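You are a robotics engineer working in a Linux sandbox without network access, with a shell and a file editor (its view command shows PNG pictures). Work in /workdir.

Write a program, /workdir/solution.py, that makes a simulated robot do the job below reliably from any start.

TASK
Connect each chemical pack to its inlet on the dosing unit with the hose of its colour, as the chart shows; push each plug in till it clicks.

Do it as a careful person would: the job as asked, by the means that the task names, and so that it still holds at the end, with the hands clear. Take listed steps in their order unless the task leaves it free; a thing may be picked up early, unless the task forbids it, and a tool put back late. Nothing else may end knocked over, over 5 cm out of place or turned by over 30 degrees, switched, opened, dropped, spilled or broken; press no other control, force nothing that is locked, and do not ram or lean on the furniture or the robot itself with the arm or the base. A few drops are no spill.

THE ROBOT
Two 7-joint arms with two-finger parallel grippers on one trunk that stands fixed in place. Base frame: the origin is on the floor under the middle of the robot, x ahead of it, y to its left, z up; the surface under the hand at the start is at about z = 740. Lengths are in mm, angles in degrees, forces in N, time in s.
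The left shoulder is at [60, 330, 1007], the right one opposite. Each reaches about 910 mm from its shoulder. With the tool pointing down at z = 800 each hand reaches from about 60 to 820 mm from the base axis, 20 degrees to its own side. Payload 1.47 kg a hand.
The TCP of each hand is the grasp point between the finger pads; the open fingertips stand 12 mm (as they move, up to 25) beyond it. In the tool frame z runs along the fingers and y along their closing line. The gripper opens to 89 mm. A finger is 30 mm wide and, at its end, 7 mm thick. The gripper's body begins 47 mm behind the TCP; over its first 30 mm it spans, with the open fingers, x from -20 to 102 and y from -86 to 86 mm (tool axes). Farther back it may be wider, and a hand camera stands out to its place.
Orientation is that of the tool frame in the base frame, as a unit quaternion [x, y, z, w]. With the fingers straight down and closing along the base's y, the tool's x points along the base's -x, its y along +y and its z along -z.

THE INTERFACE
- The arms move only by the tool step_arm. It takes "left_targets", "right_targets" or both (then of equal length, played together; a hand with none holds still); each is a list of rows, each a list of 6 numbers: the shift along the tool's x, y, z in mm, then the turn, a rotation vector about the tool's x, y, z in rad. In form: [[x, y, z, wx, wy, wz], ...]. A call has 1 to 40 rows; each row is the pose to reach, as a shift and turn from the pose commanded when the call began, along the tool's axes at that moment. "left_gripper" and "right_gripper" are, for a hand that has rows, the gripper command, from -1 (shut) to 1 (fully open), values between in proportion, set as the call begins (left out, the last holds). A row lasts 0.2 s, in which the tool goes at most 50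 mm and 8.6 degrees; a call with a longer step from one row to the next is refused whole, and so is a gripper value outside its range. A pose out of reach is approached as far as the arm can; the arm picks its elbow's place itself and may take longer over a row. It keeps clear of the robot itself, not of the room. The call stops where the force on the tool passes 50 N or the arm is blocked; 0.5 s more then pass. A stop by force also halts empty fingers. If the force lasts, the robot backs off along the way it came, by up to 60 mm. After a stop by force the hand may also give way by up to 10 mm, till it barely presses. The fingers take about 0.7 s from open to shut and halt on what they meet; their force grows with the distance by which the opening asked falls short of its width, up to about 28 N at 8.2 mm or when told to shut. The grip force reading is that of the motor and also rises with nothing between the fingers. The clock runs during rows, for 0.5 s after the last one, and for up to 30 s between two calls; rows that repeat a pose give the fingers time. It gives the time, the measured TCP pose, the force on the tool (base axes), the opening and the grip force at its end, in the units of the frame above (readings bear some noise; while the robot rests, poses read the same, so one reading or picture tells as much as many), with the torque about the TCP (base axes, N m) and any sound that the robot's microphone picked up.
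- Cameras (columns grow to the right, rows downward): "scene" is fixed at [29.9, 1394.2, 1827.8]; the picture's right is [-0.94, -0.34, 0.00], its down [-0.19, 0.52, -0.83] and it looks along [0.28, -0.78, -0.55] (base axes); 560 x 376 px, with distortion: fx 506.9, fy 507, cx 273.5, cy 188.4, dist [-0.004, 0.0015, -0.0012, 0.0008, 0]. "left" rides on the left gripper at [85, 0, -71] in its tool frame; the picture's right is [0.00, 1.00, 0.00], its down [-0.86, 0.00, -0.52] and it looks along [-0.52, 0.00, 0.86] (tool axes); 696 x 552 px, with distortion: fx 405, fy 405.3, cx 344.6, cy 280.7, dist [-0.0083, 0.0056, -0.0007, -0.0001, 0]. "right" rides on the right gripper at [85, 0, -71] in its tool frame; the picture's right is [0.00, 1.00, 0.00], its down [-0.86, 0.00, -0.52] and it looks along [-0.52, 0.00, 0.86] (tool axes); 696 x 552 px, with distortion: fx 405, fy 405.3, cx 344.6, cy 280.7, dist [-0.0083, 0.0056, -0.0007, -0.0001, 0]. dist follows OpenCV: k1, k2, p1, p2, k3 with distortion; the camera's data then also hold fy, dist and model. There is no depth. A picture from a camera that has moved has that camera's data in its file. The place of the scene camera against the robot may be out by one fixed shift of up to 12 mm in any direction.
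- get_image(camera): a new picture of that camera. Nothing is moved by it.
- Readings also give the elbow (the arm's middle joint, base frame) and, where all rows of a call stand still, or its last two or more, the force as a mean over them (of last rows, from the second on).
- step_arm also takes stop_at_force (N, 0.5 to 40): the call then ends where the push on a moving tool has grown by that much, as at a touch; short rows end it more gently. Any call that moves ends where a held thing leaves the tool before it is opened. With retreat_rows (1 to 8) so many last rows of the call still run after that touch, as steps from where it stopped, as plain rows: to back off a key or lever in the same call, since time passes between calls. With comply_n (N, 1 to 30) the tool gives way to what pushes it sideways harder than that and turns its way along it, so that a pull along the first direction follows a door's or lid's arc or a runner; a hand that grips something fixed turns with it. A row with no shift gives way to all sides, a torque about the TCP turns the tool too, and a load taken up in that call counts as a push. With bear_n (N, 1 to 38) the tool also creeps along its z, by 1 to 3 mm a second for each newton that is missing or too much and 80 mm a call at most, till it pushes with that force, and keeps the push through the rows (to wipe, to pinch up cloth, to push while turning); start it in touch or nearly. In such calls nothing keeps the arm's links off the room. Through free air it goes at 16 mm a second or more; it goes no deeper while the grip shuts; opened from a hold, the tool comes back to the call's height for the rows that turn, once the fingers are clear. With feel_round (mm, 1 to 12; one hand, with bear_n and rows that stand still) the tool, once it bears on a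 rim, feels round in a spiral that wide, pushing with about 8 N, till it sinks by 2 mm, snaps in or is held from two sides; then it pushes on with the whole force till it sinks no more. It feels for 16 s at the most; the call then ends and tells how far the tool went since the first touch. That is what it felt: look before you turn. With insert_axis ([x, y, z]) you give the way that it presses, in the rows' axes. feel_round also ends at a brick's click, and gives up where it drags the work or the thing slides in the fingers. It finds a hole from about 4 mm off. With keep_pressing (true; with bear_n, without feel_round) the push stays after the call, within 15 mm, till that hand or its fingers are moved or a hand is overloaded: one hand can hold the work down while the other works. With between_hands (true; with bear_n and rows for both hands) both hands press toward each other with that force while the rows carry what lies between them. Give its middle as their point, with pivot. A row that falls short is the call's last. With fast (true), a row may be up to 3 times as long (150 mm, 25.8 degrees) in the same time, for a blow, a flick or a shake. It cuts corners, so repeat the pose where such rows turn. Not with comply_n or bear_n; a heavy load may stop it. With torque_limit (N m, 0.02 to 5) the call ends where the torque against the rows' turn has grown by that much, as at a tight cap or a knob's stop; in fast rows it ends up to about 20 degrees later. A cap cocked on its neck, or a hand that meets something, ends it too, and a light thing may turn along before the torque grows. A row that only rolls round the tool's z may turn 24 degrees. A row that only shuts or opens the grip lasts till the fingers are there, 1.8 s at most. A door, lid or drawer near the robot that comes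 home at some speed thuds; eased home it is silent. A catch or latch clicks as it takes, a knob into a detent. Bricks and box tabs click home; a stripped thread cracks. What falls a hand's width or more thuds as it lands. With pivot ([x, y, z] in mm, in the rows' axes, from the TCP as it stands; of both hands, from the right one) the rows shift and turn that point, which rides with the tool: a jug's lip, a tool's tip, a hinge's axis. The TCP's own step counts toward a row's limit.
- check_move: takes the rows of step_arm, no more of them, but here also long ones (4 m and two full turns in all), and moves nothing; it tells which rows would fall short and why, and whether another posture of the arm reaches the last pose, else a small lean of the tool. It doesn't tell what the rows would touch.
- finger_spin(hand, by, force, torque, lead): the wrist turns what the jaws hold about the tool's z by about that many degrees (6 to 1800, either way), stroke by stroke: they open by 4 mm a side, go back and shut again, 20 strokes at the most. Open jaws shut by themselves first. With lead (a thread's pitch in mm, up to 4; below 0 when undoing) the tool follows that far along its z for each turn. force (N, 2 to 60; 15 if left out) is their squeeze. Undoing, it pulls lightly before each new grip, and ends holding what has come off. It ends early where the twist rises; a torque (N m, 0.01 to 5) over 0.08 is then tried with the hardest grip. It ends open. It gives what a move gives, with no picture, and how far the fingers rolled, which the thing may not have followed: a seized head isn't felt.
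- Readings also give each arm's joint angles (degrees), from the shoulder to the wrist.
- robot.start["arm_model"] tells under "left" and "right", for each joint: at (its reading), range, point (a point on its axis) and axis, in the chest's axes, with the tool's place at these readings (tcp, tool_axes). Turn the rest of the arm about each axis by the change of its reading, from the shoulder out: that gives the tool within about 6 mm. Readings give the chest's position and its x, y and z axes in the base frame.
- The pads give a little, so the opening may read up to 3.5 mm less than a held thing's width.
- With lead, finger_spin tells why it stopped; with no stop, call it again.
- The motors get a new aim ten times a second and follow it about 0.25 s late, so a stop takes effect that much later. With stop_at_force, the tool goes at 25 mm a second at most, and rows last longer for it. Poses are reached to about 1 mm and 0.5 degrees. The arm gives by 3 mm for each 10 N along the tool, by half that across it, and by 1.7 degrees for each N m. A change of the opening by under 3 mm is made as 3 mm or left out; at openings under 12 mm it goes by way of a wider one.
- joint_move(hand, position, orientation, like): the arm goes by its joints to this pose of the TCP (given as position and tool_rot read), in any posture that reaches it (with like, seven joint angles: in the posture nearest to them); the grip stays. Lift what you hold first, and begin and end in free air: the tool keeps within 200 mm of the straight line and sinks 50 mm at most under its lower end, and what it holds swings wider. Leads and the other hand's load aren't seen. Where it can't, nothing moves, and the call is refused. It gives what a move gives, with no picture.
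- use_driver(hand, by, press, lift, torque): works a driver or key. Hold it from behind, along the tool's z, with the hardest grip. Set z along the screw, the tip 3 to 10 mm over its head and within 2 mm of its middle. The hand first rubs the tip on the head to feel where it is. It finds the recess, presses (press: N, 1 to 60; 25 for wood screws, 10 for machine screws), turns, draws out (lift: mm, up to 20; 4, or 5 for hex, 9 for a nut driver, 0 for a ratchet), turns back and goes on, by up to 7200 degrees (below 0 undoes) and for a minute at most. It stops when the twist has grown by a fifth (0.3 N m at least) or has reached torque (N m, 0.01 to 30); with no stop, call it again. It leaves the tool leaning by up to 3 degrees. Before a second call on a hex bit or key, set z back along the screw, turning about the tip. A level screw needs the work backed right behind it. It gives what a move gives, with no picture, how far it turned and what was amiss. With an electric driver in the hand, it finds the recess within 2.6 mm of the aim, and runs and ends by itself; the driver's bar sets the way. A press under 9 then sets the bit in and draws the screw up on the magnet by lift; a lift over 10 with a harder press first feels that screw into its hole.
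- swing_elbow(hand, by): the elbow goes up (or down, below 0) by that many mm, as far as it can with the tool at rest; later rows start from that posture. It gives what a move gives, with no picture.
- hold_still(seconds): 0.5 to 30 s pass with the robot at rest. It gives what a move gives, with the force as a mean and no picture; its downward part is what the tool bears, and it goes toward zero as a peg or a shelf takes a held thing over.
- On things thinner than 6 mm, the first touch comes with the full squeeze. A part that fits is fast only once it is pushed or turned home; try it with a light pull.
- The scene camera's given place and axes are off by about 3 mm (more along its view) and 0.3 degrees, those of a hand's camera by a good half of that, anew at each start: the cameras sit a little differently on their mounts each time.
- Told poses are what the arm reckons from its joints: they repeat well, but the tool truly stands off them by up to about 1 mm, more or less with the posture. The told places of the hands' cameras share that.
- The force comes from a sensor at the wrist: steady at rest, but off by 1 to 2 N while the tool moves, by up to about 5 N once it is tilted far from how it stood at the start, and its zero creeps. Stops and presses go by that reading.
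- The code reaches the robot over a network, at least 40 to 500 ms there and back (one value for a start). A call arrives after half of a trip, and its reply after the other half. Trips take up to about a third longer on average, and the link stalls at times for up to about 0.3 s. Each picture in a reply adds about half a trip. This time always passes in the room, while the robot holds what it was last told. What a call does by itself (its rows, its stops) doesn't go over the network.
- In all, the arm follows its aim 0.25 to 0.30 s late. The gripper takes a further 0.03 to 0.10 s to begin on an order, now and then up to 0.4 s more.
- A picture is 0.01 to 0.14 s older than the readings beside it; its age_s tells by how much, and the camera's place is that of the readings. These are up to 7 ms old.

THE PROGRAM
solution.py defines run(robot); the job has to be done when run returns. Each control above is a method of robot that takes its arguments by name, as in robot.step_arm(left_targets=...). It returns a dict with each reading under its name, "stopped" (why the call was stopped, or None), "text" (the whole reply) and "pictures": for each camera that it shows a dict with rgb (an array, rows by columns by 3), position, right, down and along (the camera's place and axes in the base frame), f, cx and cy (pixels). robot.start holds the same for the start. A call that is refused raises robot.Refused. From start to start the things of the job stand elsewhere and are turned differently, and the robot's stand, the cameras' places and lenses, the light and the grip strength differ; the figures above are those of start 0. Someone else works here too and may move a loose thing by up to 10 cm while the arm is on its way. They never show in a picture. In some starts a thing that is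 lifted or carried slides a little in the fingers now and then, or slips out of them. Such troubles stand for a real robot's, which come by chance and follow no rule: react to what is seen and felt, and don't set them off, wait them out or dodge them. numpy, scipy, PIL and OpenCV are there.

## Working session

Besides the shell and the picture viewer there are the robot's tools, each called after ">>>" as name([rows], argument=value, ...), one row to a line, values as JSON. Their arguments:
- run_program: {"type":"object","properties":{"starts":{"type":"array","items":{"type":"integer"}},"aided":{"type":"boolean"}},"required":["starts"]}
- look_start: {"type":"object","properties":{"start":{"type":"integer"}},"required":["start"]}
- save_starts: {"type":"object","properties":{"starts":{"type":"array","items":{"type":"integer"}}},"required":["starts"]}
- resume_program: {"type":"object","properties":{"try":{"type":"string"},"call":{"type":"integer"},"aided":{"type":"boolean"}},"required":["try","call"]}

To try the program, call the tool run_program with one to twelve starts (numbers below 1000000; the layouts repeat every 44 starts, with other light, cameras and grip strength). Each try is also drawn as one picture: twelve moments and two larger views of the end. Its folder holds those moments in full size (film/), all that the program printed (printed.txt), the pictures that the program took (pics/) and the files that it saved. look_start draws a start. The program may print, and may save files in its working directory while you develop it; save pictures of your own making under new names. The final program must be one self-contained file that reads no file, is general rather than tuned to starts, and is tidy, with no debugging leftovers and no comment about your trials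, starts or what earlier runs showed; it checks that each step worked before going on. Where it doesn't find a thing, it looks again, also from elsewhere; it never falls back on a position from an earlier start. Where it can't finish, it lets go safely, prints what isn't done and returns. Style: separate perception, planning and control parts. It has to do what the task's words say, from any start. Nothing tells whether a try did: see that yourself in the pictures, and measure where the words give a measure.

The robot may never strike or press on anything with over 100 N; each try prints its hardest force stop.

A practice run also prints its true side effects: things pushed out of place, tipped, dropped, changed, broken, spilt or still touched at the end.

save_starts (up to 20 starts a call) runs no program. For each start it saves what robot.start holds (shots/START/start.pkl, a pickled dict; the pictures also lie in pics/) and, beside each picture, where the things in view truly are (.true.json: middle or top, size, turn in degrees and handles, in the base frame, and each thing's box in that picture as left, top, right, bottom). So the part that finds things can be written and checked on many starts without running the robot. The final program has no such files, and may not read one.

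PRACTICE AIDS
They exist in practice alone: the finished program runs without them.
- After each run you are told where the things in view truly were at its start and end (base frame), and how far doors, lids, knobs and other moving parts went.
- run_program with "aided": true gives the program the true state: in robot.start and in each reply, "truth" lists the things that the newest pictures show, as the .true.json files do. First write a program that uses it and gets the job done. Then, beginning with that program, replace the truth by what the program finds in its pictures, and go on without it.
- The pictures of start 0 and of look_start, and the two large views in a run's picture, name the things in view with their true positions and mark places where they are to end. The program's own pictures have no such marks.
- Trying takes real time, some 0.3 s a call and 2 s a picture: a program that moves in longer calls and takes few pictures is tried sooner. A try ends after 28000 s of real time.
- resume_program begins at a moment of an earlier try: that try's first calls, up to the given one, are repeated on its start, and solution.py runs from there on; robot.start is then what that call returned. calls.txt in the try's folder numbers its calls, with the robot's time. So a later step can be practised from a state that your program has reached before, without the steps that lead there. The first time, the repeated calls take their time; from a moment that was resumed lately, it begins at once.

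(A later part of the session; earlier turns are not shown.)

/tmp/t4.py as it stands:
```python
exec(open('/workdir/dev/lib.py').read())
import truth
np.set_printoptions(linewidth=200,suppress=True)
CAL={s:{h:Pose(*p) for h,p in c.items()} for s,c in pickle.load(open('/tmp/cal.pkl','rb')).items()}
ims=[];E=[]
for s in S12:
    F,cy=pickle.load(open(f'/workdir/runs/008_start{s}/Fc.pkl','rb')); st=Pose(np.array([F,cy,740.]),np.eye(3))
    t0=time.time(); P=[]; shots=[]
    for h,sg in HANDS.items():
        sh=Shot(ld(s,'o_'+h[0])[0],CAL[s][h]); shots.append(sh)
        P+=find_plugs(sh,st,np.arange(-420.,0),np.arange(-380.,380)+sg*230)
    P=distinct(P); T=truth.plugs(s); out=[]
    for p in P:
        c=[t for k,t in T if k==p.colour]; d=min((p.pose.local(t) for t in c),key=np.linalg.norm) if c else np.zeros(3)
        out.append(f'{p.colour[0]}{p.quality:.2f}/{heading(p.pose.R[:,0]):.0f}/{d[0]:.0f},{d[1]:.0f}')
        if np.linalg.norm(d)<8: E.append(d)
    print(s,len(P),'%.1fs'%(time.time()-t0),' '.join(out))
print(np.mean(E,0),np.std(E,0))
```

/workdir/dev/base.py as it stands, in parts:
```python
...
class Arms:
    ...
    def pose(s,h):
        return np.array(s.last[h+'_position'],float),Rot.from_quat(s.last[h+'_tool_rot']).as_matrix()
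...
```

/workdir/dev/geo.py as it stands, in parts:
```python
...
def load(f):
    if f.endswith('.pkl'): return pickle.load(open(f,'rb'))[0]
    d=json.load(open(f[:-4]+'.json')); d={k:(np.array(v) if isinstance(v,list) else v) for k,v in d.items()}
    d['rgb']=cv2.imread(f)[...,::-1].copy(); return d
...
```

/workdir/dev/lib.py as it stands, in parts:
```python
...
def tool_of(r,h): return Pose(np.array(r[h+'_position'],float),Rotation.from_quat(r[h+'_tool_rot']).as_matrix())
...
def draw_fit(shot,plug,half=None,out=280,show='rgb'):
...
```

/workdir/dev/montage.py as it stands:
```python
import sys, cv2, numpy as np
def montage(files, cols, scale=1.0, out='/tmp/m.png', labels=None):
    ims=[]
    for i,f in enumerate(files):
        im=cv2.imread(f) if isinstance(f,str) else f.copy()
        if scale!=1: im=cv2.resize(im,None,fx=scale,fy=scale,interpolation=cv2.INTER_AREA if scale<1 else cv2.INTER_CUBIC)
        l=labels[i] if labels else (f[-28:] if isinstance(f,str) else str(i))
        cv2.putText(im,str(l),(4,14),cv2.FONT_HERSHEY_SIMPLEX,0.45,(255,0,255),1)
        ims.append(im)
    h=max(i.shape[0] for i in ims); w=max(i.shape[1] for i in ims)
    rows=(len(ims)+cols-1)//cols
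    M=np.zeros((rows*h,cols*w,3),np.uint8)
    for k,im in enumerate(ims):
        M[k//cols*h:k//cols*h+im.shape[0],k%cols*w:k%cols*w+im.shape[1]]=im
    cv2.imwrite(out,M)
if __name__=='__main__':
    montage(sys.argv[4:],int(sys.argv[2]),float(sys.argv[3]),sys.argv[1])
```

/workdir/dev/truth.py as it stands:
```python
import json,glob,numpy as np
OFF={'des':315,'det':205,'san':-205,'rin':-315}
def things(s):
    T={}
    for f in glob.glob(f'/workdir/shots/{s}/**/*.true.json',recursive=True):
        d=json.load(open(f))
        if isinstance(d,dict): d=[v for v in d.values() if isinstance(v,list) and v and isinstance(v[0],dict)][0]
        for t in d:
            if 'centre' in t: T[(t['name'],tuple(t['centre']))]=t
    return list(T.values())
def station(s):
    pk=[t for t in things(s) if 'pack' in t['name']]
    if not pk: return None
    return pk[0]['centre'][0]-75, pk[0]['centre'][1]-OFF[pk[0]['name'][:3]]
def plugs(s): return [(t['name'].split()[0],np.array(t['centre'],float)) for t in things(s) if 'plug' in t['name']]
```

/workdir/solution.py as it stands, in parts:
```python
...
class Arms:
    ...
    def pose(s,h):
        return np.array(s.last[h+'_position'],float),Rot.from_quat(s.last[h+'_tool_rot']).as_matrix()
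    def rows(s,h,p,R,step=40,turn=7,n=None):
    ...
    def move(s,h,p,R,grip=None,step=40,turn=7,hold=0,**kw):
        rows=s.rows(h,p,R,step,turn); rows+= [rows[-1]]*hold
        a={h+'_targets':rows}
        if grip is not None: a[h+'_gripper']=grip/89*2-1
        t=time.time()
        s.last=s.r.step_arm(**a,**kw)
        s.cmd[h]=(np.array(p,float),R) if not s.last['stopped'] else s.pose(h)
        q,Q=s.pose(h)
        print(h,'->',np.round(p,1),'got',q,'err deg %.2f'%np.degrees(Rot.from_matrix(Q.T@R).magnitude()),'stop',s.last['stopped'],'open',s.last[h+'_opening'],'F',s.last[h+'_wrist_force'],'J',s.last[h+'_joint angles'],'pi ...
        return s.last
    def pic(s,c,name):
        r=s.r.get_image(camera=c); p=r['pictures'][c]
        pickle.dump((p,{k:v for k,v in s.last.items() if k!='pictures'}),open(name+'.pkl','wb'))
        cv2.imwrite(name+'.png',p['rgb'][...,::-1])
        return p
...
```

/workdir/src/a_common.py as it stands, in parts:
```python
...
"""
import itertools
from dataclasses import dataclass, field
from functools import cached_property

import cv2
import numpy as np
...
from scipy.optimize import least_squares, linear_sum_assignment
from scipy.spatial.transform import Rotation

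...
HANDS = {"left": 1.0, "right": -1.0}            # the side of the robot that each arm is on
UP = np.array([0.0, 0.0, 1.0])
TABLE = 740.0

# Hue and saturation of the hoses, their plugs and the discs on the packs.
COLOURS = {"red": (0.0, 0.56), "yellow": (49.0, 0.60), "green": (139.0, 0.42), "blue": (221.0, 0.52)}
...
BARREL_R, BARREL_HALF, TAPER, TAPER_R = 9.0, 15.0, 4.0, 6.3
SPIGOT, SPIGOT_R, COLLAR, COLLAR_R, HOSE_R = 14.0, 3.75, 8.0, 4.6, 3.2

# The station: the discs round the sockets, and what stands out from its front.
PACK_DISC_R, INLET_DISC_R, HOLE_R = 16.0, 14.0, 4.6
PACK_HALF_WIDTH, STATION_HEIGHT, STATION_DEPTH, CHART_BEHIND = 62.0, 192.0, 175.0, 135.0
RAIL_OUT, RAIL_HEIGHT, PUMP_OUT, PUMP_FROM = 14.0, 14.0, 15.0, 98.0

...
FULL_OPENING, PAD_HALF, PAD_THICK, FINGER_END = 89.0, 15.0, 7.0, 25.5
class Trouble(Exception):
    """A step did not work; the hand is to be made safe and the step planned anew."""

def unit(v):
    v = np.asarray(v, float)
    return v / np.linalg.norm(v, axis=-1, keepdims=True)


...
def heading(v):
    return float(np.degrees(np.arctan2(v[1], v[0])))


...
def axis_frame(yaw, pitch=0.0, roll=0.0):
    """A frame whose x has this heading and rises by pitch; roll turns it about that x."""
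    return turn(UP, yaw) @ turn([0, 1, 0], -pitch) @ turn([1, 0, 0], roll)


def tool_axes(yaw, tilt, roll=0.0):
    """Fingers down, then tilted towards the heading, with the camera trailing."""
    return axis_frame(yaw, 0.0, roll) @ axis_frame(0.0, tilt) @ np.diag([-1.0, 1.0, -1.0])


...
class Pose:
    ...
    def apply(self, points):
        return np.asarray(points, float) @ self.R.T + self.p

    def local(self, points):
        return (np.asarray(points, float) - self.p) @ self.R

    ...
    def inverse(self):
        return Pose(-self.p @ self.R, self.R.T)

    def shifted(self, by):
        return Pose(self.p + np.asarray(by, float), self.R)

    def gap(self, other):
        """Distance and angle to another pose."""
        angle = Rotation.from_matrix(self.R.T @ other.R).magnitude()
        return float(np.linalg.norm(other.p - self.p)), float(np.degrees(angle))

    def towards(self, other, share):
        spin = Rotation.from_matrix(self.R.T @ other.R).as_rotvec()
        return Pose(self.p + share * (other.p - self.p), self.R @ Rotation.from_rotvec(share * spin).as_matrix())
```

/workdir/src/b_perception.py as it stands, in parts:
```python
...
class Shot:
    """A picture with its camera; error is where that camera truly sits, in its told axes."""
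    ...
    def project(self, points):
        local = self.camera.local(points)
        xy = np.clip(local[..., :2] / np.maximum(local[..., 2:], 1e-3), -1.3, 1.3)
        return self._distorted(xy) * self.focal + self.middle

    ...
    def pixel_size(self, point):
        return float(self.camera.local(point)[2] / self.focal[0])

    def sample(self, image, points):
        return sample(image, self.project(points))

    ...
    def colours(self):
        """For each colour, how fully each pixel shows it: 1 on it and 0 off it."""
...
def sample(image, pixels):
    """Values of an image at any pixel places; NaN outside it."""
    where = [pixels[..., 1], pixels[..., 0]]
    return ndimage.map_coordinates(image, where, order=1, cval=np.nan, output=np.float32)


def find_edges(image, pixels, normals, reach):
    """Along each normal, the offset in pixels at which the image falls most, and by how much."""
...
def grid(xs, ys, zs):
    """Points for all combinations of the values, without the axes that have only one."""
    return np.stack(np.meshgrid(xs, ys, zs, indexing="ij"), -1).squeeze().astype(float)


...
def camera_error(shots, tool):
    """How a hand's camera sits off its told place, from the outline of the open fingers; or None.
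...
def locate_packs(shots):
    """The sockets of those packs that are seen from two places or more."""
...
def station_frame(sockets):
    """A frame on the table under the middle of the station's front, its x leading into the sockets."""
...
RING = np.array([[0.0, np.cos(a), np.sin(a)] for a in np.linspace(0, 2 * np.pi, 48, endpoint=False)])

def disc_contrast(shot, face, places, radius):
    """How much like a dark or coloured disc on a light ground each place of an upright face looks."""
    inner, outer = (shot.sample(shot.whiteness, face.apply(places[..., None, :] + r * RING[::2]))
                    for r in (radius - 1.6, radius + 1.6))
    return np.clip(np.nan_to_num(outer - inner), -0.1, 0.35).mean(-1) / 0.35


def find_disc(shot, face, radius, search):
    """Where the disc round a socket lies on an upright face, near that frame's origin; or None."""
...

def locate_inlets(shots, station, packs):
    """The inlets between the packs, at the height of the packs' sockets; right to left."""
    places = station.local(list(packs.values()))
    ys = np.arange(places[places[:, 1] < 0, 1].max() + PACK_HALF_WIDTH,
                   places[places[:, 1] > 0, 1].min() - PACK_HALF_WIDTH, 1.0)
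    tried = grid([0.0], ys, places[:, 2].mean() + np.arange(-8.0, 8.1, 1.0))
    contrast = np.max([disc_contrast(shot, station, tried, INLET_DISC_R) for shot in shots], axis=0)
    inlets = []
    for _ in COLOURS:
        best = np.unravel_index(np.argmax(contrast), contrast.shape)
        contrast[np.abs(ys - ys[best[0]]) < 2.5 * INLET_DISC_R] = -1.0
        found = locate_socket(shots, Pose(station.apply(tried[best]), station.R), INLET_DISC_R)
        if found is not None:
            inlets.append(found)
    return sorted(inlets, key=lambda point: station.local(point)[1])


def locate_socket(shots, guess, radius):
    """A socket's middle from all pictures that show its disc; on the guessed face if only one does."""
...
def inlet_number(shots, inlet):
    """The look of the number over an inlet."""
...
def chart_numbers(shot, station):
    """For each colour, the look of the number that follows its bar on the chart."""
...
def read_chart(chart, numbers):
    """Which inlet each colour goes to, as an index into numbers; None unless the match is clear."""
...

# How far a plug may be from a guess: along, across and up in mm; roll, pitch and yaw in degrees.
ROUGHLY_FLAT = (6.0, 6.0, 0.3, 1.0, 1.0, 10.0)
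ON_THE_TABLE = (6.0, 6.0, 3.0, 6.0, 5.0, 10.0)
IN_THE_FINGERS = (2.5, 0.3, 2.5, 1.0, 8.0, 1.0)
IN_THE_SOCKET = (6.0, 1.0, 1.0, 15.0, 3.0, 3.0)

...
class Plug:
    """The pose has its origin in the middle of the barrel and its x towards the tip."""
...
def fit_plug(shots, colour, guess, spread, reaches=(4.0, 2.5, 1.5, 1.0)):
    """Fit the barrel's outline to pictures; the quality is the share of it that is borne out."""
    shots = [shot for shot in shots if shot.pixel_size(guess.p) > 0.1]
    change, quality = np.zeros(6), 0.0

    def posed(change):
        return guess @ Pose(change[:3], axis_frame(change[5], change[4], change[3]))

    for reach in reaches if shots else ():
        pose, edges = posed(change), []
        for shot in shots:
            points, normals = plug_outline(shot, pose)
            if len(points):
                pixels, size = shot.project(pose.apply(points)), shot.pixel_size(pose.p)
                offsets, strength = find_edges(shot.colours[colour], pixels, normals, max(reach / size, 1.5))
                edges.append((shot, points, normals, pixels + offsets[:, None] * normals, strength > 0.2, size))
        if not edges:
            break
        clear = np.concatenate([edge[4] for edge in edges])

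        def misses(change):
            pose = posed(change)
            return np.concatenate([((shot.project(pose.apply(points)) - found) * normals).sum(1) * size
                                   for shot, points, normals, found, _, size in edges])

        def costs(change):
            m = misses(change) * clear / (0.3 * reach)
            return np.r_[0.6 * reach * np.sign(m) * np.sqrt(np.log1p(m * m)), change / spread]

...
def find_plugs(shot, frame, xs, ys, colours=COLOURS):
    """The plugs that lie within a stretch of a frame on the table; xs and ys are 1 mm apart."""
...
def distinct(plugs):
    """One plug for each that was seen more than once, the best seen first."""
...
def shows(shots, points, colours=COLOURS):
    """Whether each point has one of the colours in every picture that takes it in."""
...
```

```bash
cd /workdir && sed -i 's/^BARREL_R, BARREL_HALF, TAPER, TAPER_R = .*/BARREL_R, BARREL_HALF, TAPER, TAPER_R = 9.0, 14.0, 5.0, 6.5/' src/a_common.py && python3 - <<'E'
s=open('/workdir/src/b_perception.py').read()
s=s.replace('''                edges.append((shot, points, normals, pixels + offsets[:, None] * normals, strength > 0.2, size))''','''                found = pixels + (offsets[:, None] + COLOUR_FADES) * normals
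                edges.append((shot, points, normals, found, strength > 0.2, size))''')
s=s.replace('''# How far a plug may be''','''COLOUR_FADES = 0.5      # pixels by which a colour ends short of its edge against a lighter ground

# How far a plug may be''')
open('/workdir/src/b_perception.py','w').write(s)
E
python3 /tmp/t4.py | cut -c1-200; cat > /tmp/t7.py <<'E'
exec(open('/workdir/dev/lib.py').read())
np.set_printoptions(linewidth=200,suppress=True)
r=pickle.load(open('/workdir/shots/3/start.pkl','rb')); err=camera_error([Shot(r['pictures']['left'])],tool_of(r,'left')); print(err.p)
ims=[];L=[]
D={k:pickle.load(open(f'/workdir/runs/006_start3/a{k}.pkl','rb')) for k in range(9)}
S={k:Shot(D[k][0],err) for k in D}; T={k:tool_of(D[k][1],'left') for k in D}
g=T[1].p; g=np.r_[g[:2],749]; yaw=heading(-T[1].R[:,0]); guess=Pose(g,axis_frame(yaw)); guess=guess.shifted(guess.R[:,0]*12)
def desc(P,ref): 
    d=ref.inverse()@P; return d.p.round(2),Rotation.from_matrix(d.R).as_euler('xyz',degrees=True).round(1)
for ks in([0],[1],[0,1]):
    p=fit_plug([S[k] for k in ks],'yellow',guess,ON_THE_TABLE); print(ks,p.quality,desc(p.pose,guess))
for k in(0,1): ims.append(draw_fit(S[k],p,out=400)); L.append(k)
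held=T[2].inverse()@p.pose
held=T[2].inverse()@Pose(p.pose.p,p.pose.R); held.p[1]=0
held=Pose(held.p,tool_axes(0,24).T)
for k in(2,3,4,5,6,7):
    q=fit_plug([S[k]],'yellow',T[k]@held,IN_THE_FINGERS); print(k,round(q.quality,2),desc(q.pose,T[k]@held),q.pose.apply([28,0,0]).round(1)); ims.append(draw_fit(S[k],q,out=400)); L.append(k)
print(find_disc(S[4],Pose(np.array([509.5,325,790.]),np.eye(3)),16,8))
q=fit_plug([S[8]],'yellow',Pose(np.array([510-14,325,790.]),np.eye(3)),IN_THE_SOCKET); print(q.quality,q.pose.p); ims.append(draw_fit(S[8],q,out=400)); L.append(8)
montage(ims,5,.85,'/tmp/m.png',L)
E
python3 /tmp/t7.py
```

```text
0 8 0.8s g1.00/97/3,2 b1.00/97/2,2 g0.93/-90/2,-1 b0.90/-83/2,-0 y0.89/94/2,1 r0.89/-77/2,-1 r0.83/65/2,1 y0.83/-77/2,1
1 8 0.7s r1.00/98/5,0 g1.00/-94/3,-0 y0.98/-85/3,-0 g0.93/74/4,1 y0.91/104/4,-0 b0.90/87/4,1 r0.89/-91/3,0 b0.82/-115/3,-0
2 8 0.7s r1.00/89/4,1 b1.00/92/4,1 y1.00/-97/3,1 g1.00/-95/2,1 g0.98/84/3,2 r0.90/-91/3,0 y0.89/83/4,1 b0.88/-90/2,1
5 8 0.9s y1.00/94/4,-0 g1.00/-91/5,2 b1.00/-85/4,1 r0.93/75/4,-0 b0.92/94/4,-1 g0.90/89/4,-0 r0.89/-91/5,1 y0.64/-117/7,-13
6 8 0.7s r1.00/94/4,0 y1.00/92/2,1 g1.00/97/3,-0 b1.00/87/3,0 y1.00/-87/2,1 b1.00/-92/1,1 g0.92/-98/1,-1 r0.89/-85/1,-0
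7 8 0.7s r1.00/98/3,-1 g1.00/-85/3,3 b1.00/-92/3,2 y0.97/90/4,-1 g0.92/94/4,-1 y0.89/-96/2,2 b0.89/89/3,-1 r0.88/-79/3,2
9 8 0.6s y1.00/82/3,0 y1.00/-98/3,-0 g1.00/-90/4,1 b1.00/-94/3,1 r0.98/85/4,0 g0.92/90/3,1 r0.90/-95/4,-0 b0.88/86/3,1
15 8 0.7s r1.00/84/5,-1 y1.00/89/3,-1 g1.00/100/4,-2 y1.00/-95/4,1 b1.00/-90/4,0 b0.92/90/3,-1 g0.90/-79/4,0 r0.86/-94/4,0
20 8 0.7s g1.00/105/3,1 r1.00/-95/3,-1 y1.00/-86/3,-1 y0.98/84/1,0 b0.92/-89/3,-1 b0.90/91/3,0 r0.90/93/2,1 g0.87/-80/3,-1
21 8 1.1s r1.00/106/4,-2 b1.00/89/4,-1 r1.00/-90/3,0 y0.91/98/4,-1 g0.88/-84/3,-0 g0.79/91/4,-2 b0.78/-91/2,-1 y0.68/-79/3,1
26 8 0.7s r1.00/93/3,2 y1.00/-106/3,1 b1.00/-66/3,1 g0.98/87/3,3 y0.97/91/2,2 r0.89/-87/4,2 g0.89/-89/3,2 b0.88/91/3,2
28 8 0.7s g1.00/99/4,-1 y1.00/-134/3,1 b1.00/-86/4,1 r0.94/82/6,3 b0.89/92/3,-1 r0.89/-91/3,1 y0.88/90/4,-1 g0.76/-124/2,1
[3.17535501 0.36913133 0.01275157] [0.93389563 1.02773793 0.11148624]
[-1.19652612  0.1914032   4.80357245]
[0] 0.8676470588235294 (array([ 0.72, -0.3 , -2.87]), array([ 0.1, -0.5,  0.4]))
[1] 0.8870967741935484 (array([ 2.03, -0.2 , -2.26]), array([-0.4, -0.2,  0.5]))
[0, 1] 0.8671875 (array([-0.98, -0.25, -1.22]), array([0.6, 0.7, 0.5]))
2 0.82 (array([ 2.22,  0.5 , -0.74]), array([-0.2, -0.1, -0.6])) [379.9 367.9 747. ]
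3 0.85 (array([ 0.43,  0.56, -0.19]), array([-0.2,  0.2, -0.6])) [380.1 366.5 807.8]
4 0.58 (array([-2.78,  0.11, -0.27]), array([-0.1, -2. ,  0.5])) [480.7 325.4 790.9]
5 0.55 (array([-2.59, -0.42,  1.08]), array([-0.1, -1.1,  0.8])) [501.1 325.6 792.1]
6 0.55 (array([-4.41, -0.06,  6.78]), array([ -0.1, -17.4,   0.2])) [515.2 324.9 804.4]
7 0.37 (array([ 0.11, -0.54, -1.49]), array([ 0.1, -2.1,  1.2])) [522.3 325.  789.6]
None
0.5076923076923077 [490.99512059 324.07259188 790.12750212]
```

View /tmp/m.png

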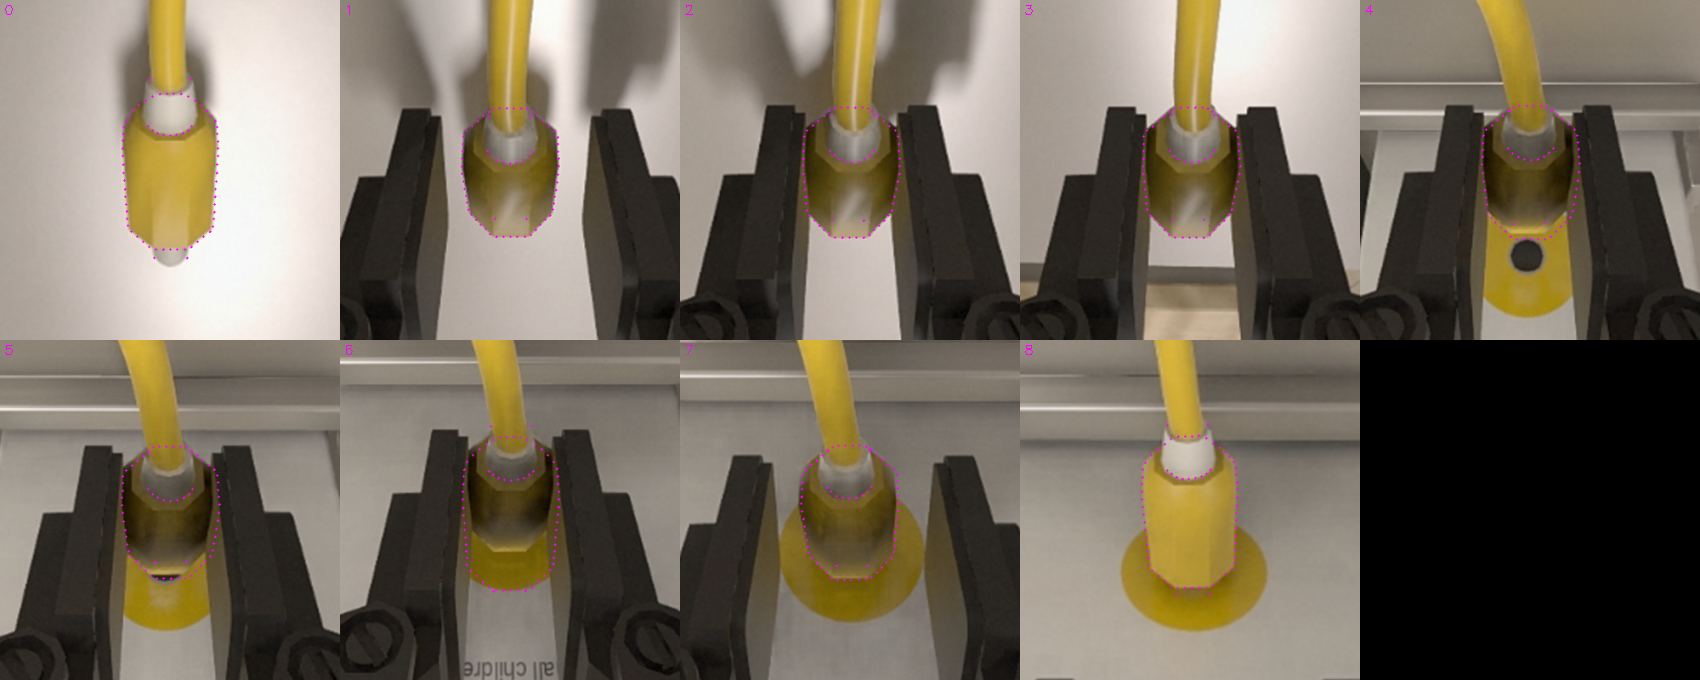

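```bash
cd /workdir && python3 - <<'E'
s=open('src/b_perception.py').read()
# edge bias as a fitted nuisance
s=s.replace('''COLOUR_FADES = 0.5      # pixels by which a colour ends short of its edge against a lighter ground

''','')
s=s.replace('''                found = pixels + (offsets[:, None] + COLOUR_FADES) * normals
                edges.append((shot, points, normals, found, strength > 0.2, size))''','''                edges.append((shot, points, normals, pixels + offsets[:, None] * normals, strength > 0.2, size))''')
s=s.replace('''    """Fit the barrel's outline to pictures; the quality is the share of it that is borne out."""''','''    """Fit the barrel's outline to pictures; the quality is the share of it that is borne out.

    The seventh unknown is by how many pixels the colour fades out short of the true edge.
    """''')
s=s.replace("change, quality = np.zeros(6), 0.0","change, quality = np.zeros(7), 0.0")
s=s.replace('''np.concatenate([((shot.project(pose.apply(points)) - found) * normals).sum(1) * size
''','''np.concatenate([(((shot.project(pose.apply(points)) - found) * normals).sum(1) - change[6]) * size
''')
s=s.replace("change / spread]","change[:6] / spread, change[6] - 0.4]")
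s=s.replace("IN_THE_FINGERS = (2.5, 0.3, 2.5, 1.0, 8.0, 1.0)","IN_THE_FINGERS = (1.0, 0.3, 1.0, 1.0, 5.0, 1.0)")
s=s.replace("IN_THE_SOCKET = (6.0, 1.0, 1.0, 15.0, 3.0, 3.0)","IN_THE_SOCKET = (6.0, 1.0, 0.3, 10.0, 1.0, 2.0)")
a=s.index('def disc_contrast'); b=s.index('def locate_inlets')
s=s[:a]+'''def socket_contrast(shot, face, places, radius):
    """How much each place of an upright face looks like a light-rimmed hole in a darker disc."""
    def rise(inner, outer):
        low, high = (shot.sample(shot.whiteness, face.apply(places[..., None, :] + r * RING[::2])) for r in (inner, outer))
        return np.clip(np.nan_to_num(high - low), -0.1, 0.35).mean(-1)

    return rise(radius - 1.6, radius + 1.6) + 0.5 * rise(HOLE_R - 1.5, HOLE_R + 0.4)


def find_socket(shot, face, radius, search):
    """Where a socket with a disc of this radius lies on an upright face, near that frame's origin; or None."""
    span = np.arange(-search, search + 0.1, 0.8)
    places = grid([0.0], span, span).reshape(-1, 3)
    fit = np.r_[places[np.argmax(socket_contrast(shot, face, places, radius))][1:], radius, HOLE_R]
    spokes = np.vstack([RING, RING[::2]])
    on_disc = np.arange(len(spokes)) < len(RING)

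    def pixels(fit, extra=0.0):
        radii = np.where(on_disc, fit[2], fit[3]) + extra
        return shot.project(face.apply(np.r_[0.0, fit[:2]] + radii[:, None] * spokes))

    size = shot.pixel_size(face.p)
    for reach in (1.5, 0.8):
        normals = unit(pixels(fit, 1.0) - pixels(fit))
        offsets, strength = find_edges(-shot.whiteness, pixels(fit), normals, reach / size)
        found, clear = pixels(fit) + offsets[:, None] * normals, strength > np.where(on_disc, 0.12, 0.06)
        misses = lambda f: size * ((pixels(f) - found) * normals).sum(1)
        fit = least_squares(lambda f: np.r_[misses(f) * clear, f[2:] - [radius, HOLE_R]], fit, loss="cauchy", f_scale=0.2).x
    good = clear & (np.abs(misses(fit)) < 0.2 + 0.5 * size)
    if good[on_disc].mean() + 0.5 * good[~on_disc].mean() < 0.62 or abs(fit[2] - radius) > 1.2:
        return None
    return face.apply(np.r_[0.0, fit[:2]])


'''+s[b:]
s=s.replace('disc_contrast(','socket_contrast(').replace('find_disc(','find_socket(')
s+='''

def hose_stretches(shot, frame, xs, ys, colour):
    """Poses along the straight, single stretches of a hose on the table, with x along the hose."""
    strength = np.nan_to_num(shot.sample(shot.colours[colour], frame.apply(grid(xs, ys, [HOSE_R]))))
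    smooth = cv2.GaussianBlur(strength, (0, 0), 2.5)
    gx, gy = np.gradient(smooth)
    xx, xy, yy = (cv2.GaussianBlur(a * b, (0, 0), 7.0) for a, b in ((gx, gx), (gx, gy), (gy, gy)))
    straight = np.hypot(xx - yy, 2 * xy) > 0.85 * (xx + yy)
    thin = cv2.blur(strength, (19, 19)) < 0.52
    stretches = []
    for i, j in np.argwhere((smooth > 0.5) & (smooth >= ndimage.maximum_filter(smooth, 3) - 0.03) & straight & thin):
        place = frame.apply([xs[i], ys[j], HOSE_R])
        if all(np.linalg.norm(place - other.p) > 10.0 for other in stretches):
            across = 0.5 * np.degrees(np.arctan2(2 * xy[i, j], xx[i, j] - yy[i, j]))
            stretches.append(Pose(place, frame.R @ axis_frame(across + 90.0)))
    return stretches
'''
open('src/b_perception.py','w').write(s)

s=open('src/a_common.py').read()
s=s.replace('''SPIGOT, SPIGOT_R, COLLAR, COLLAR_R, HOSE_R = 14.0, 3.75, 8.0, 4.6, 3.2''','''SPIGOT, COLLAR, COLLAR_R, HOSE_R, HOSE_LENGTH = 14.0, 8.0, 4.6, 3.2, 540.0
TIP = np.array([BARREL_HALF + SPIGOT, 0.0, 0.0])''')
s=s.replace('16.0, 14.0, 4.6','16.0, 14.0, 4.3')
s=s.replace('''RAIL_OUT, RAIL_HEIGHT, PUMP_OUT, PUMP_FROM = 14.0, 14.0, 15.0, 98.0''','''RAIL_OUT, RAIL_HEIGHT, PUMP_OUT, PUMP_R, PUMP_HEIGHT = 13.0, 14.0, 15.0, 23.0, 123.0''')
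s=s.replace('''    return axis_frame(yaw, 0.0, roll) @ axis_frame(0.0, tilt) @ np.diag([-1.0, 1.0, -1.0])
''','''    return axis_frame(yaw, 0.0, roll) @ axis_frame(0.0, tilt) @ FINGERS_DOWN


def tool_angles(axes):
    """The yaw, tilt and roll that give these tool axes."""
    yaw, roll, pitch = Rotation.from_matrix(axes @ FINGERS_DOWN).as_euler("ZXY", degrees=True)
    return np.array([yaw, -pitch, roll])
''')
s=s.replace('''TABLE = 740.0
''','''FINGERS_DOWN = np.diag([-1.0, 1.0, -1.0])
TABLE = 740.0
''')
s=s.replace('''    def gap(self, other):''','''    def slid(self, by):
        """Shifted along its own axes."""
        return Pose(self.apply(by), self.R)

    def gap(self, other):''')
open('src/a_common.py','w').write(s)
E
cat > src/c_planning.py <<'E'


# ======================================================================================
# Planning
# ======================================================================================

PLUGGING_TILT = 24.0        # keeps the gripper's body off the station while the barrel is pushed home
FINGER_SETBACK = 2.0        # of the fingers' front corners behind the barrel's front
HOVER = 60.0                # from where a grasp is approached
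CARRY_HEIGHT = 88.0         # of a carried plug over the table
TABLE_DEPTH = 285.0         # how far in front of the station things can be taken from the table


@dataclass
class Socket:
    """The pose has its origin in the mouth and its x leading in."""
    colour: str
    kind: str
    pose: Pose
    state: str = "empty"        # then "entered" and "clicked"

    @property
    def radius(self):
        return PACK_DISC_R if self.kind == "pack" else INLET_DISC_R

    @property
    def seat(self):
        """The pose of a plug that is home."""
        return self.pose.slid([-BARREL_HALF, 0.0, 0.0])


@dataclass
class Station:
    frame: Pose
    sockets: list

    def free_sockets(self, colour):
        return [s for s in self.sockets if s.colour == colour and s.state == "empty"]

    def pose(self, back, side, height, tilt, yaw=0.0):
        """A tool pose so far in front of the station, to its left and over the table."""
        return self.frame @ Pose(np.array([-back, side, height], float), tool_axes(yaw, tilt))

    def boxes(self):
        """What the gripper has to keep off, as lower and upper corners in the station's frame."""
        ys = [self.frame.local(s.pose.p)[1] for s in self.sockets]
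        boxes = [([0, min(ys) - PACK_HALF_WIDTH, 0], [STATION_DEPTH, max(ys) + PACK_HALF_WIDTH, STATION_HEIGHT]),
                 ([CHART_BEHIND - 20, min(ys), 0], [STATION_DEPTH, max(ys), 600])]
        for socket, y in zip(self.sockets, ys):
            if socket.kind == "pack":
                boxes.append(([-RAIL_OUT, y - PACK_HALF_WIDTH, 0], [0, y + PACK_HALF_WIDTH, RAIL_HEIGHT]))
            else:
                boxes.append(([-PUMP_OUT, y - PUMP_R, PUMP_HEIGHT - PUMP_R], [0, y + PUMP_R, PUMP_HEIGHT + PUMP_R]))
            if socket.state != "empty":
                z = self.frame.local(socket.pose.p)[2]
                boxes.append(([-2 * BARREL_HALF - COLLAR - 6, y - BARREL_R, z - BARREL_R], [0, y + BARREL_R, z + BARREL_R]))
        return np.array(boxes, float)

    def clearance(self, tool, opening):
        return box_distance(self.frame.local(tool.apply(gripper_points(opening))), self.boxes())

    def backed_off(self, tool, opening, margin):
        """The tool pose, drawn away from the station till it is clear by the margin."""
        while (lack := margin - self.clearance(tool, opening)) > 0:
            tool = tool.shifted(-self.frame.R[:, 0] * max(lack, 2.0))
        return tool


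def box_distance(points, boxes):
    """The least distance of points from boxes; below 0 inside."""
    beyond = np.maximum(boxes[:, None, 0] - points, points - boxes[:, None, 1])
    return float((np.linalg.norm(np.maximum(beyond, 0), axis=-1) + np.minimum(beyond.max(-1), 0)).min())


@lru_cache
def gripper_points(opening):
    """Points along the outer edges of the gripper, its camera and the wrist, in the tool frame."""
    pad, knuckle = opening / 2 + PAD_THICK, 51.0 + 0.46 * opening
    edges = [[(x * PAD_HALF, pad, FINGER_END), (x * PAD_HALF, pad + 6, 17), (x * PAD_HALF, pad + 7, -5),
              (x * PAD_HALF, knuckle - 5, -30), (x * PAD_HALF, knuckle, -42), (x * 20, knuckle - 3, -55),
              (x * 30, 53, -80), (x * 30, 53, -150), (x * 32, 32, -180), (x * 32, 32, -300)] for x in (1, -1)]
    edges += [[(-20, 0, -47), (-20, 50, -47)], [(-56, 0, -78), (-56, 28, -78), (-56, 28, -120), (-45, 0, -180), (-45, 0, -300)],
              [(30, 25, -47), (96, 14, -62), (108, 14, -87), (45, 0, -180), (45, 0, -300)], [(0, 45, -180), (0, 45, -300)]]
    points = np.vstack([np.linspace(a, b, 2 + int(np.linalg.norm(np.subtract(a, b)) / 10))
                        for edge in edges for a, b in zip(edge, edge[1:])])
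    return np.vstack([points, points * [1, -1, 1]])


# --------------------------------------------------------------------------- reach and routes

def wrist_yaw(hand, yaw):
    """The yaw as the wrist of this hand winds it: from -60 to 300 towards the hand's own side."""
    side = HANDS[hand]
    return side * ((side * yaw + 60.0) % 360.0 - 60.0)


def strain(hand, tool):
    """How awkward a tool pose is for an arm: 0 where it is easy, infinite out of its range."""
    side = HANDS[hand]
    yaw, across = side * wrist_yaw(hand, tool_angles(tool.R)[0]), -side * tool.p[1]
    if not -35.0 < yaw < 250.0 or across > 260.0:
        return np.inf
    return max(-yaw, 0.0) / 5.0 + max(yaw - 150.0, 0.0) / 20.0 + max(across, 0.0) / 100.0


def route(hand, start, goal, station=None, opening=FULL_OPENING):
    """Waypoints from one pose to another that wind the wrist the way it can go and keep off the station."""
    angles = np.array([tool_angles(start.R), tool_angles(goal.R)])
    angles[:, 0] = wrist_yaw(hand, angles[:, 0])
    length = max(np.linalg.norm(goal.p - start.p), 5.0 * np.abs(angles[1] - angles[0]).max())
    shares = np.linspace(0.0, 1.0, 2 + int(length / 36.0))
    poses = [Pose(start.p + s * (goal.p - start.p), tool_axes(*(angles[0] + s * (angles[1] - angles[0])))) for s in shares]
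    if station is not None:
        first, last = station.clearance(start, opening), station.clearance(goal, opening)
        poses = [station.backed_off(pose, opening, min(20.0, first + 0.2 * s * length, last + 0.2 * (1 - s) * length) - 0.5)
                 for s, pose in zip(shares, poses)]
    return poses[1:-1] + [goal]


def parking(hand):
    return Pose(np.array([330.0, 420.0 * HANDS[hand], 1100.0]), tool_axes(40.0 * HANDS[hand], 0.0))


# --------------------------------------------------------------------------- grasps

@dataclass
class Scene:
    """The loose plugs, and pictures of the table round them."""
    plugs: list
    shots: list


@dataclass
class Grasp:
    """A way to take hold: "plug" is fit to push the plug home, "shift" only to move it, "drag" takes its hose."""
    kind: str
    hand: str
    tool: Pose
    opening: float
    cost: float

    @property
    def hover(self):
        return self.tool.shifted(HOVER * UP) if self.kind == "plug" else self.tool.slid([0.0, 0.0, -HOVER])


def level(pose):
    """The same axis, without roll."""
    along = pose.R[:, 0]
    return Pose(pose.p, axis_frame(heading(along), np.degrees(np.arcsin(along[2]))))


def plugging_tool(plug_pose):
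    """The tool pose that holds a barrel deep between the pads and leaves its front free."""
    axes = tool_axes(0.0, PLUGGING_TILT)
    front, rear = axes @ [-PAD_HALF, 0.0, FINGER_END], axes @ [PAD_HALF, 0.0, FINGER_END]
    return level(plug_pose) @ Pose(np.array([BARREL_HALF - FINGER_SETBACK - front[0], 0.0, 1.0 - BARREL_R - rear[2]]), axes)


def lowest_point(tool, opening):
    return float(tool.apply(gripper_points(opening))[:, 2].min() - TABLE)


def pinching_tool(thing, opening, roll, floor):
    """Fingers square across a thing, reaching as far past its axis as stays over the floor; and how far that is."""
    tool = thing @ Pose(np.zeros(3), tool_axes(0.0, 0.0, roll))
    tool = tool.slid([0.0, 0.0, 7.0 - FINGER_END])
    short = max(floor - lowest_point(tool, opening), 0.0) / -tool.R[2, 2]
    return tool.slid([0.0, 0.0, -short]), 7.0 - short


def finger_clutter(scene, tool, opening, colour, width):
    """Whether a hose lies where the fingers come down and shut, and whether one hangs in their way."""
    ys = np.arange(width / 2 + 1.5, opening / 2 + PAD_THICK + 1.0, 1.5)
    soles = grid(np.arange(-PAD_HALF, PAD_HALF + 1, 2.0), np.r_[ys, -ys], [FINGER_END]).reshape(-1, 3)
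    beside, points = np.abs(soles[:, 1]) > width / 2 + 5.0, tool.apply(soles)
    others = [name for name in COLOURS if name != colour]
    low = points[:, 2] < TABLE + 2 * HOSE_R
    floor = np.c_[points[:, :2], np.full(len(points), TABLE + HOSE_R)]
    lying = ((shows(scene.shots, floor, others) | shows(scene.shots, floor, [colour]) & beside) & low).sum()
    span = tool.apply(grid(np.arange(-PAD_HALF, PAD_HALF + 1, 3.0), np.arange(-ys[-1], ys[-1], 3.0), [FINGER_END]).reshape(-1, 3))
    heights = np.arange(15.0, 56.0, 3.0) if len(scene.shots) > 2 else [2 * BARREL_R]
    span = np.vstack([np.c_[span[:, :2], np.full(len(span), TABLE + height)] for height in heights])
    span = span[np.abs(tool.local(span)[:, 1]) < (np.inf if len(scene.shots) > 2 else width / 2)]
    return lying > 2, shows(scene.shots, span, others).sum() > 4


def is_clear(station, scene, tool, opening, own=None):
    """Whether the gripper is off the station and off the other loose plugs."""
    points = tool.apply(gripper_points(opening))
    plug_box = np.array([[[-BARREL_HALF - 2, -BARREL_R, -BARREL_R], [TIP[0], BARREL_R, BARREL_R]]])
    return station.clearance(tool, opening) > 2.0 and all(
        box_distance(plug.pose.local(points), plug_box) > 1.5 for plug in scene.plugs if plug is not own)


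def plug_grasps(station, scene, plug, socket):
    """The ways to take hold of a plug's barrel, with what each costs."""
    grasps = []
    opening = 2 * BARREL_R + 6.0
    tool = plugging_tool(plug.pose)
    sunk = max(0.7 - lowest_point(tool, opening), 0.0)
    tool = tool.shifted(sunk * UP)
    if sunk < 2.5 and is_clear(station, scene, tool, opening, plug) and station.clearance(tool.shifted(HOVER * UP), opening) > 2.0:
        if not any(finger_clutter(scene, tool, opening, plug.colour, 2 * BARREL_R)):
            grasps += [Grasp("plug", hand, tool, opening, strain(hand, tool) + strain(hand, plugging_tool(socket.seat)))
                       for hand in HANDS]
    opening = 2 * BARREL_R + 5.0
    for flip, roll, floor in itertools.product((0.0, 180.0), (0, 10, -10, 18, -18, 25, -25, 31, -31), (0.6, 2 * HOSE_R + 0.8)):
        tool, depth = pinching_tool(level(plug.pose) @ Pose(np.zeros(3), axis_frame(flip)), opening, roll, floor)
        if depth > -1.0 and is_clear(station, scene, tool, opening, plug):
            lying, hanging = finger_clutter(scene, tool, opening, plug.colour, 2 * BARREL_R)
            cost = 10.0 + (7.0 - depth) / 3.0 + abs(roll) / 20.0 + flip / 90.0 + 30.0 * lying + 12.0 * hanging
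            grasps += [Grasp("shift", hand, tool, opening, cost + strain(hand, tool)) for hand in HANDS]
    return [grasp for grasp in grasps if np.isfinite(grasp.cost)]


def hose_grasps(station, scene, stretches, colour, target):
    """The ways to take hold of a hose so as to draw its end at the target along."""
    grasps, opening = [], 2 * HOSE_R + 12.0
    for stretch in sorted(stretches, key=lambda s: np.linalg.norm(s.p - target)):
        distance, back = np.linalg.norm(stretch.p - target), -station.frame.local(stretch.p)[0]
        if distance < 45.0 or back > TABLE_DEPTH - 20.0 or len(grasps) > 8:
            continue
        for flip, roll in itertools.product((0.0, 180.0), (0, 7, -7)):
            tool, _ = pinching_tool(stretch @ Pose(np.zeros(3), axis_frame(flip)), opening, roll, 0.4)
            if is_clear(station, scene, tool, opening) and not any(finger_clutter(scene, tool, opening, colour, 2 * HOSE_R)):
                cost = 25.0 + distance / 30.0 + abs(roll) / 4.0
                grasps += [Grasp("drag", hand, tool, opening, cost + strain(hand, tool))
                           for hand in HANDS if np.isfinite(strain(hand, tool))]
    return grasps


# --------------------------------------------------------------------------- what goes where

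def socket_for(station, scene, plug):
    """The end of a hose that lies towards its pack goes to the pack, the other to the inlet."""
    free = station.free_sockets(plug.colour)
    if len(free) < 2:
        return free[0] if free else None
    pack, inlet = sorted(free, key=lambda s: s.kind != "pack")
    mates = [p.pose.p for p in scene.plugs if p.colour == plug.colour and p is not plug]
    return pack if (plug.pose.p - (mates[0] if mates else inlet.pose.p)) @ (pack.pose.p - inlet.pose.p) > 0 else inlet


def free_place(station, scene, plug, socket, hand):
    """Where to lay a plug down so that it can be taken for plugging; None if there is no such place."""
    here, side = station.frame.local(plug.pose.p), HANDS[hand]
    yaw = wrist_yaw(hand, heading(plug.pose.R[:, 0]))
    yaws = side * np.unique(np.clip(side * yaw + np.arange(-60.0, 31.0, 15.0), 15.0, 120.0))
    places = grid(np.arange(-TABLE_DEPTH + 50.0, -70.0, 8.0), here[1] + np.arange(-160.0, 161.0, 8.0), [BARREL_R]).reshape(-1, 3)
    places = station.frame.apply(places[np.abs(places[:, 1]) < max(abs(here[1]), 430.0)])
    for tied in (s for s in station.sockets if s.colour == plug.colour and s.state != "empty"):
        places = places[np.linalg.norm(places - tied.pose.p, axis=1) < 0.85 * HOSE_LENGTH]
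    room = grid(np.arange(-34.0, 39.0, 4.0), np.arange(-32.0, 33.0, 4.0), [HOSE_R - BARREL_R]).reshape(-1, 3)
    others = [name for name in COLOURS if name != plug.colour]
    options = []
    for new_yaw in yaws:
        points = places[:, None] + room @ axis_frame(new_yaw).T
        far_from_here = np.linalg.norm(points - plug.pose.p, axis=-1) > 110.0
        taken = shows(scene.shots, points, others) | shows(scene.shots, points, [plug.colour]) & far_from_here
        inner = (np.abs(room[:, :2]) < 25.0).all(1)
        costs = (np.linalg.norm(places - plug.pose.p, axis=1) / 20.0 + abs(new_yaw - yaw) / 20.0
                 + taken.sum(1) / 6.0 + 2.0 * taken[:, inner].sum(1))
        options += [(cost, Pose(place, axis_frame(new_yaw))) for cost, place in zip(costs, places)]
    for _, place in sorted(options, key=lambda option: option[0]):
        tool = plugging_tool(place)
        reachable = min(strain(h, tool) + strain(h, plugging_tool(socket.seat)) for h in HANDS) < 6.0
        if reachable and strain(hand, tool) < 6.0 and station.clearance(tool, 2 * BARREL_R + 6.0) > 14.0:
            return place
    return None


def drag_shift(station, grip, target):
    """How to move a pinched hose so that its end at the target comes out onto the open table."""
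    here = station.frame.local(grip)
    there = here + 70.0 * unit((here - station.frame.local(target)) * [1, 1, 0])
    there[0] = np.clip(there[0] + np.clip(-TABLE_DEPTH / 2 - station.frame.local(target)[0], -80.0, 80.0), -TABLE_DEPTH + 50.0, -90.0)
    there[1] = np.clip(there[1], -430.0, 430.0)
    return station.frame.R @ (there - here)
E
cat > src/d_control.py <<'E'


# ======================================================================================
# Control
# ======================================================================================

class Arms:
    """Moves, readings and pictures. Every move is reckoned from where the tool is read to be."""

    def __init__(self, robot):
        self.robot = robot
        self.now = dict(robot.start)
        self.camera_errors = dict.fromkeys(HANDS)
        self.clicks = 0

    def call(self, control, **arguments):
        try:
            reply = getattr(self.robot, control)(**arguments)
        except self.robot.Refused as refusal:
            raise Trouble(f"{control} was refused: {refusal}") from None
        self.clicks += any(word in str(reply.get("heard")) for word in ("snap", "click"))
        self.now.update(reply)
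        return reply

    def pose(self, hand):
        return Pose(np.array(self.now[hand + "_position"], float), Rotation.from_quat(self.now[hand + "_tool_rot"]).as_matrix())

    def force(self, hand):
        return np.array(self.now[hand + "_wrist_force"], float)

    def opening(self, hand):
        return float(self.now[hand + "_opening"])

    def joints(self, hand):
        return np.array(self.now[hand + "_joint angles"], float)

    def picture(self, hand):
        return self.call("get_image", camera=hand)["pictures"][hand]

    def look(self, hand):
        return Shot(self.picture(hand), self.camera_errors[hand])

    def play(self, paths, openings=None, step=45.0, **options):
        """Lead the hands through their waypoints together; False if a force or a block stopped them."""
        tracks = {}
        for hand, path in paths.items():
            track = tracks[hand] = [self.pose(hand)]
            for waypoint in path:
                start = track[-1]
                distance, angle = start.gap(waypoint)
                count = max(int(np.ceil(max(distance / step, angle / 7.8))), 1)
                track += [start.towards(waypoint, k / count) for k in range(1, count + 1)]
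        total = max(len(track) for track in tracks.values())
        for first in range(1, total, 20):
            arguments = {f"{hand}_gripper": 2.0 * min(o, FULL_OPENING) / FULL_OPENING - 1.0 for hand, o in (openings or {}).items()}
            for hand, track in tracks.items():
                if self.pose(hand).gap(track[min(first, len(track)) - 1])[0] > 4.0:
                    raise Trouble(f"the {hand} arm fell short")
                steps = [self.pose(hand).inverse() @ track[min(k, len(track) - 1)] for k in range(first, min(first + 20, total))]
                arguments[hand + "_targets"] = [[*map(float, s.p), *map(float, Rotation.from_matrix(s.R).as_rotvec())] for s in steps]
            if self.call("step_arm", **arguments, **options)["stopped"]:
                return False
        return True

    def travel(self, paths, openings=None, **options):
        """Play a move through free air and see that it arrived."""
        if not self.play(paths, openings, **options):
            raise Trouble("a move through the air was stopped")
        for hand, path in paths.items():
            distance, angle = self.pose(hand).gap(path[-1])
            if distance > 6.0 or angle > 3.0:
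                raise Trouble(f"the {hand} arm fell short")

    def settle(self, hand, goal):
        """Take out what is left of the way to a pose that has nearly been reached."""
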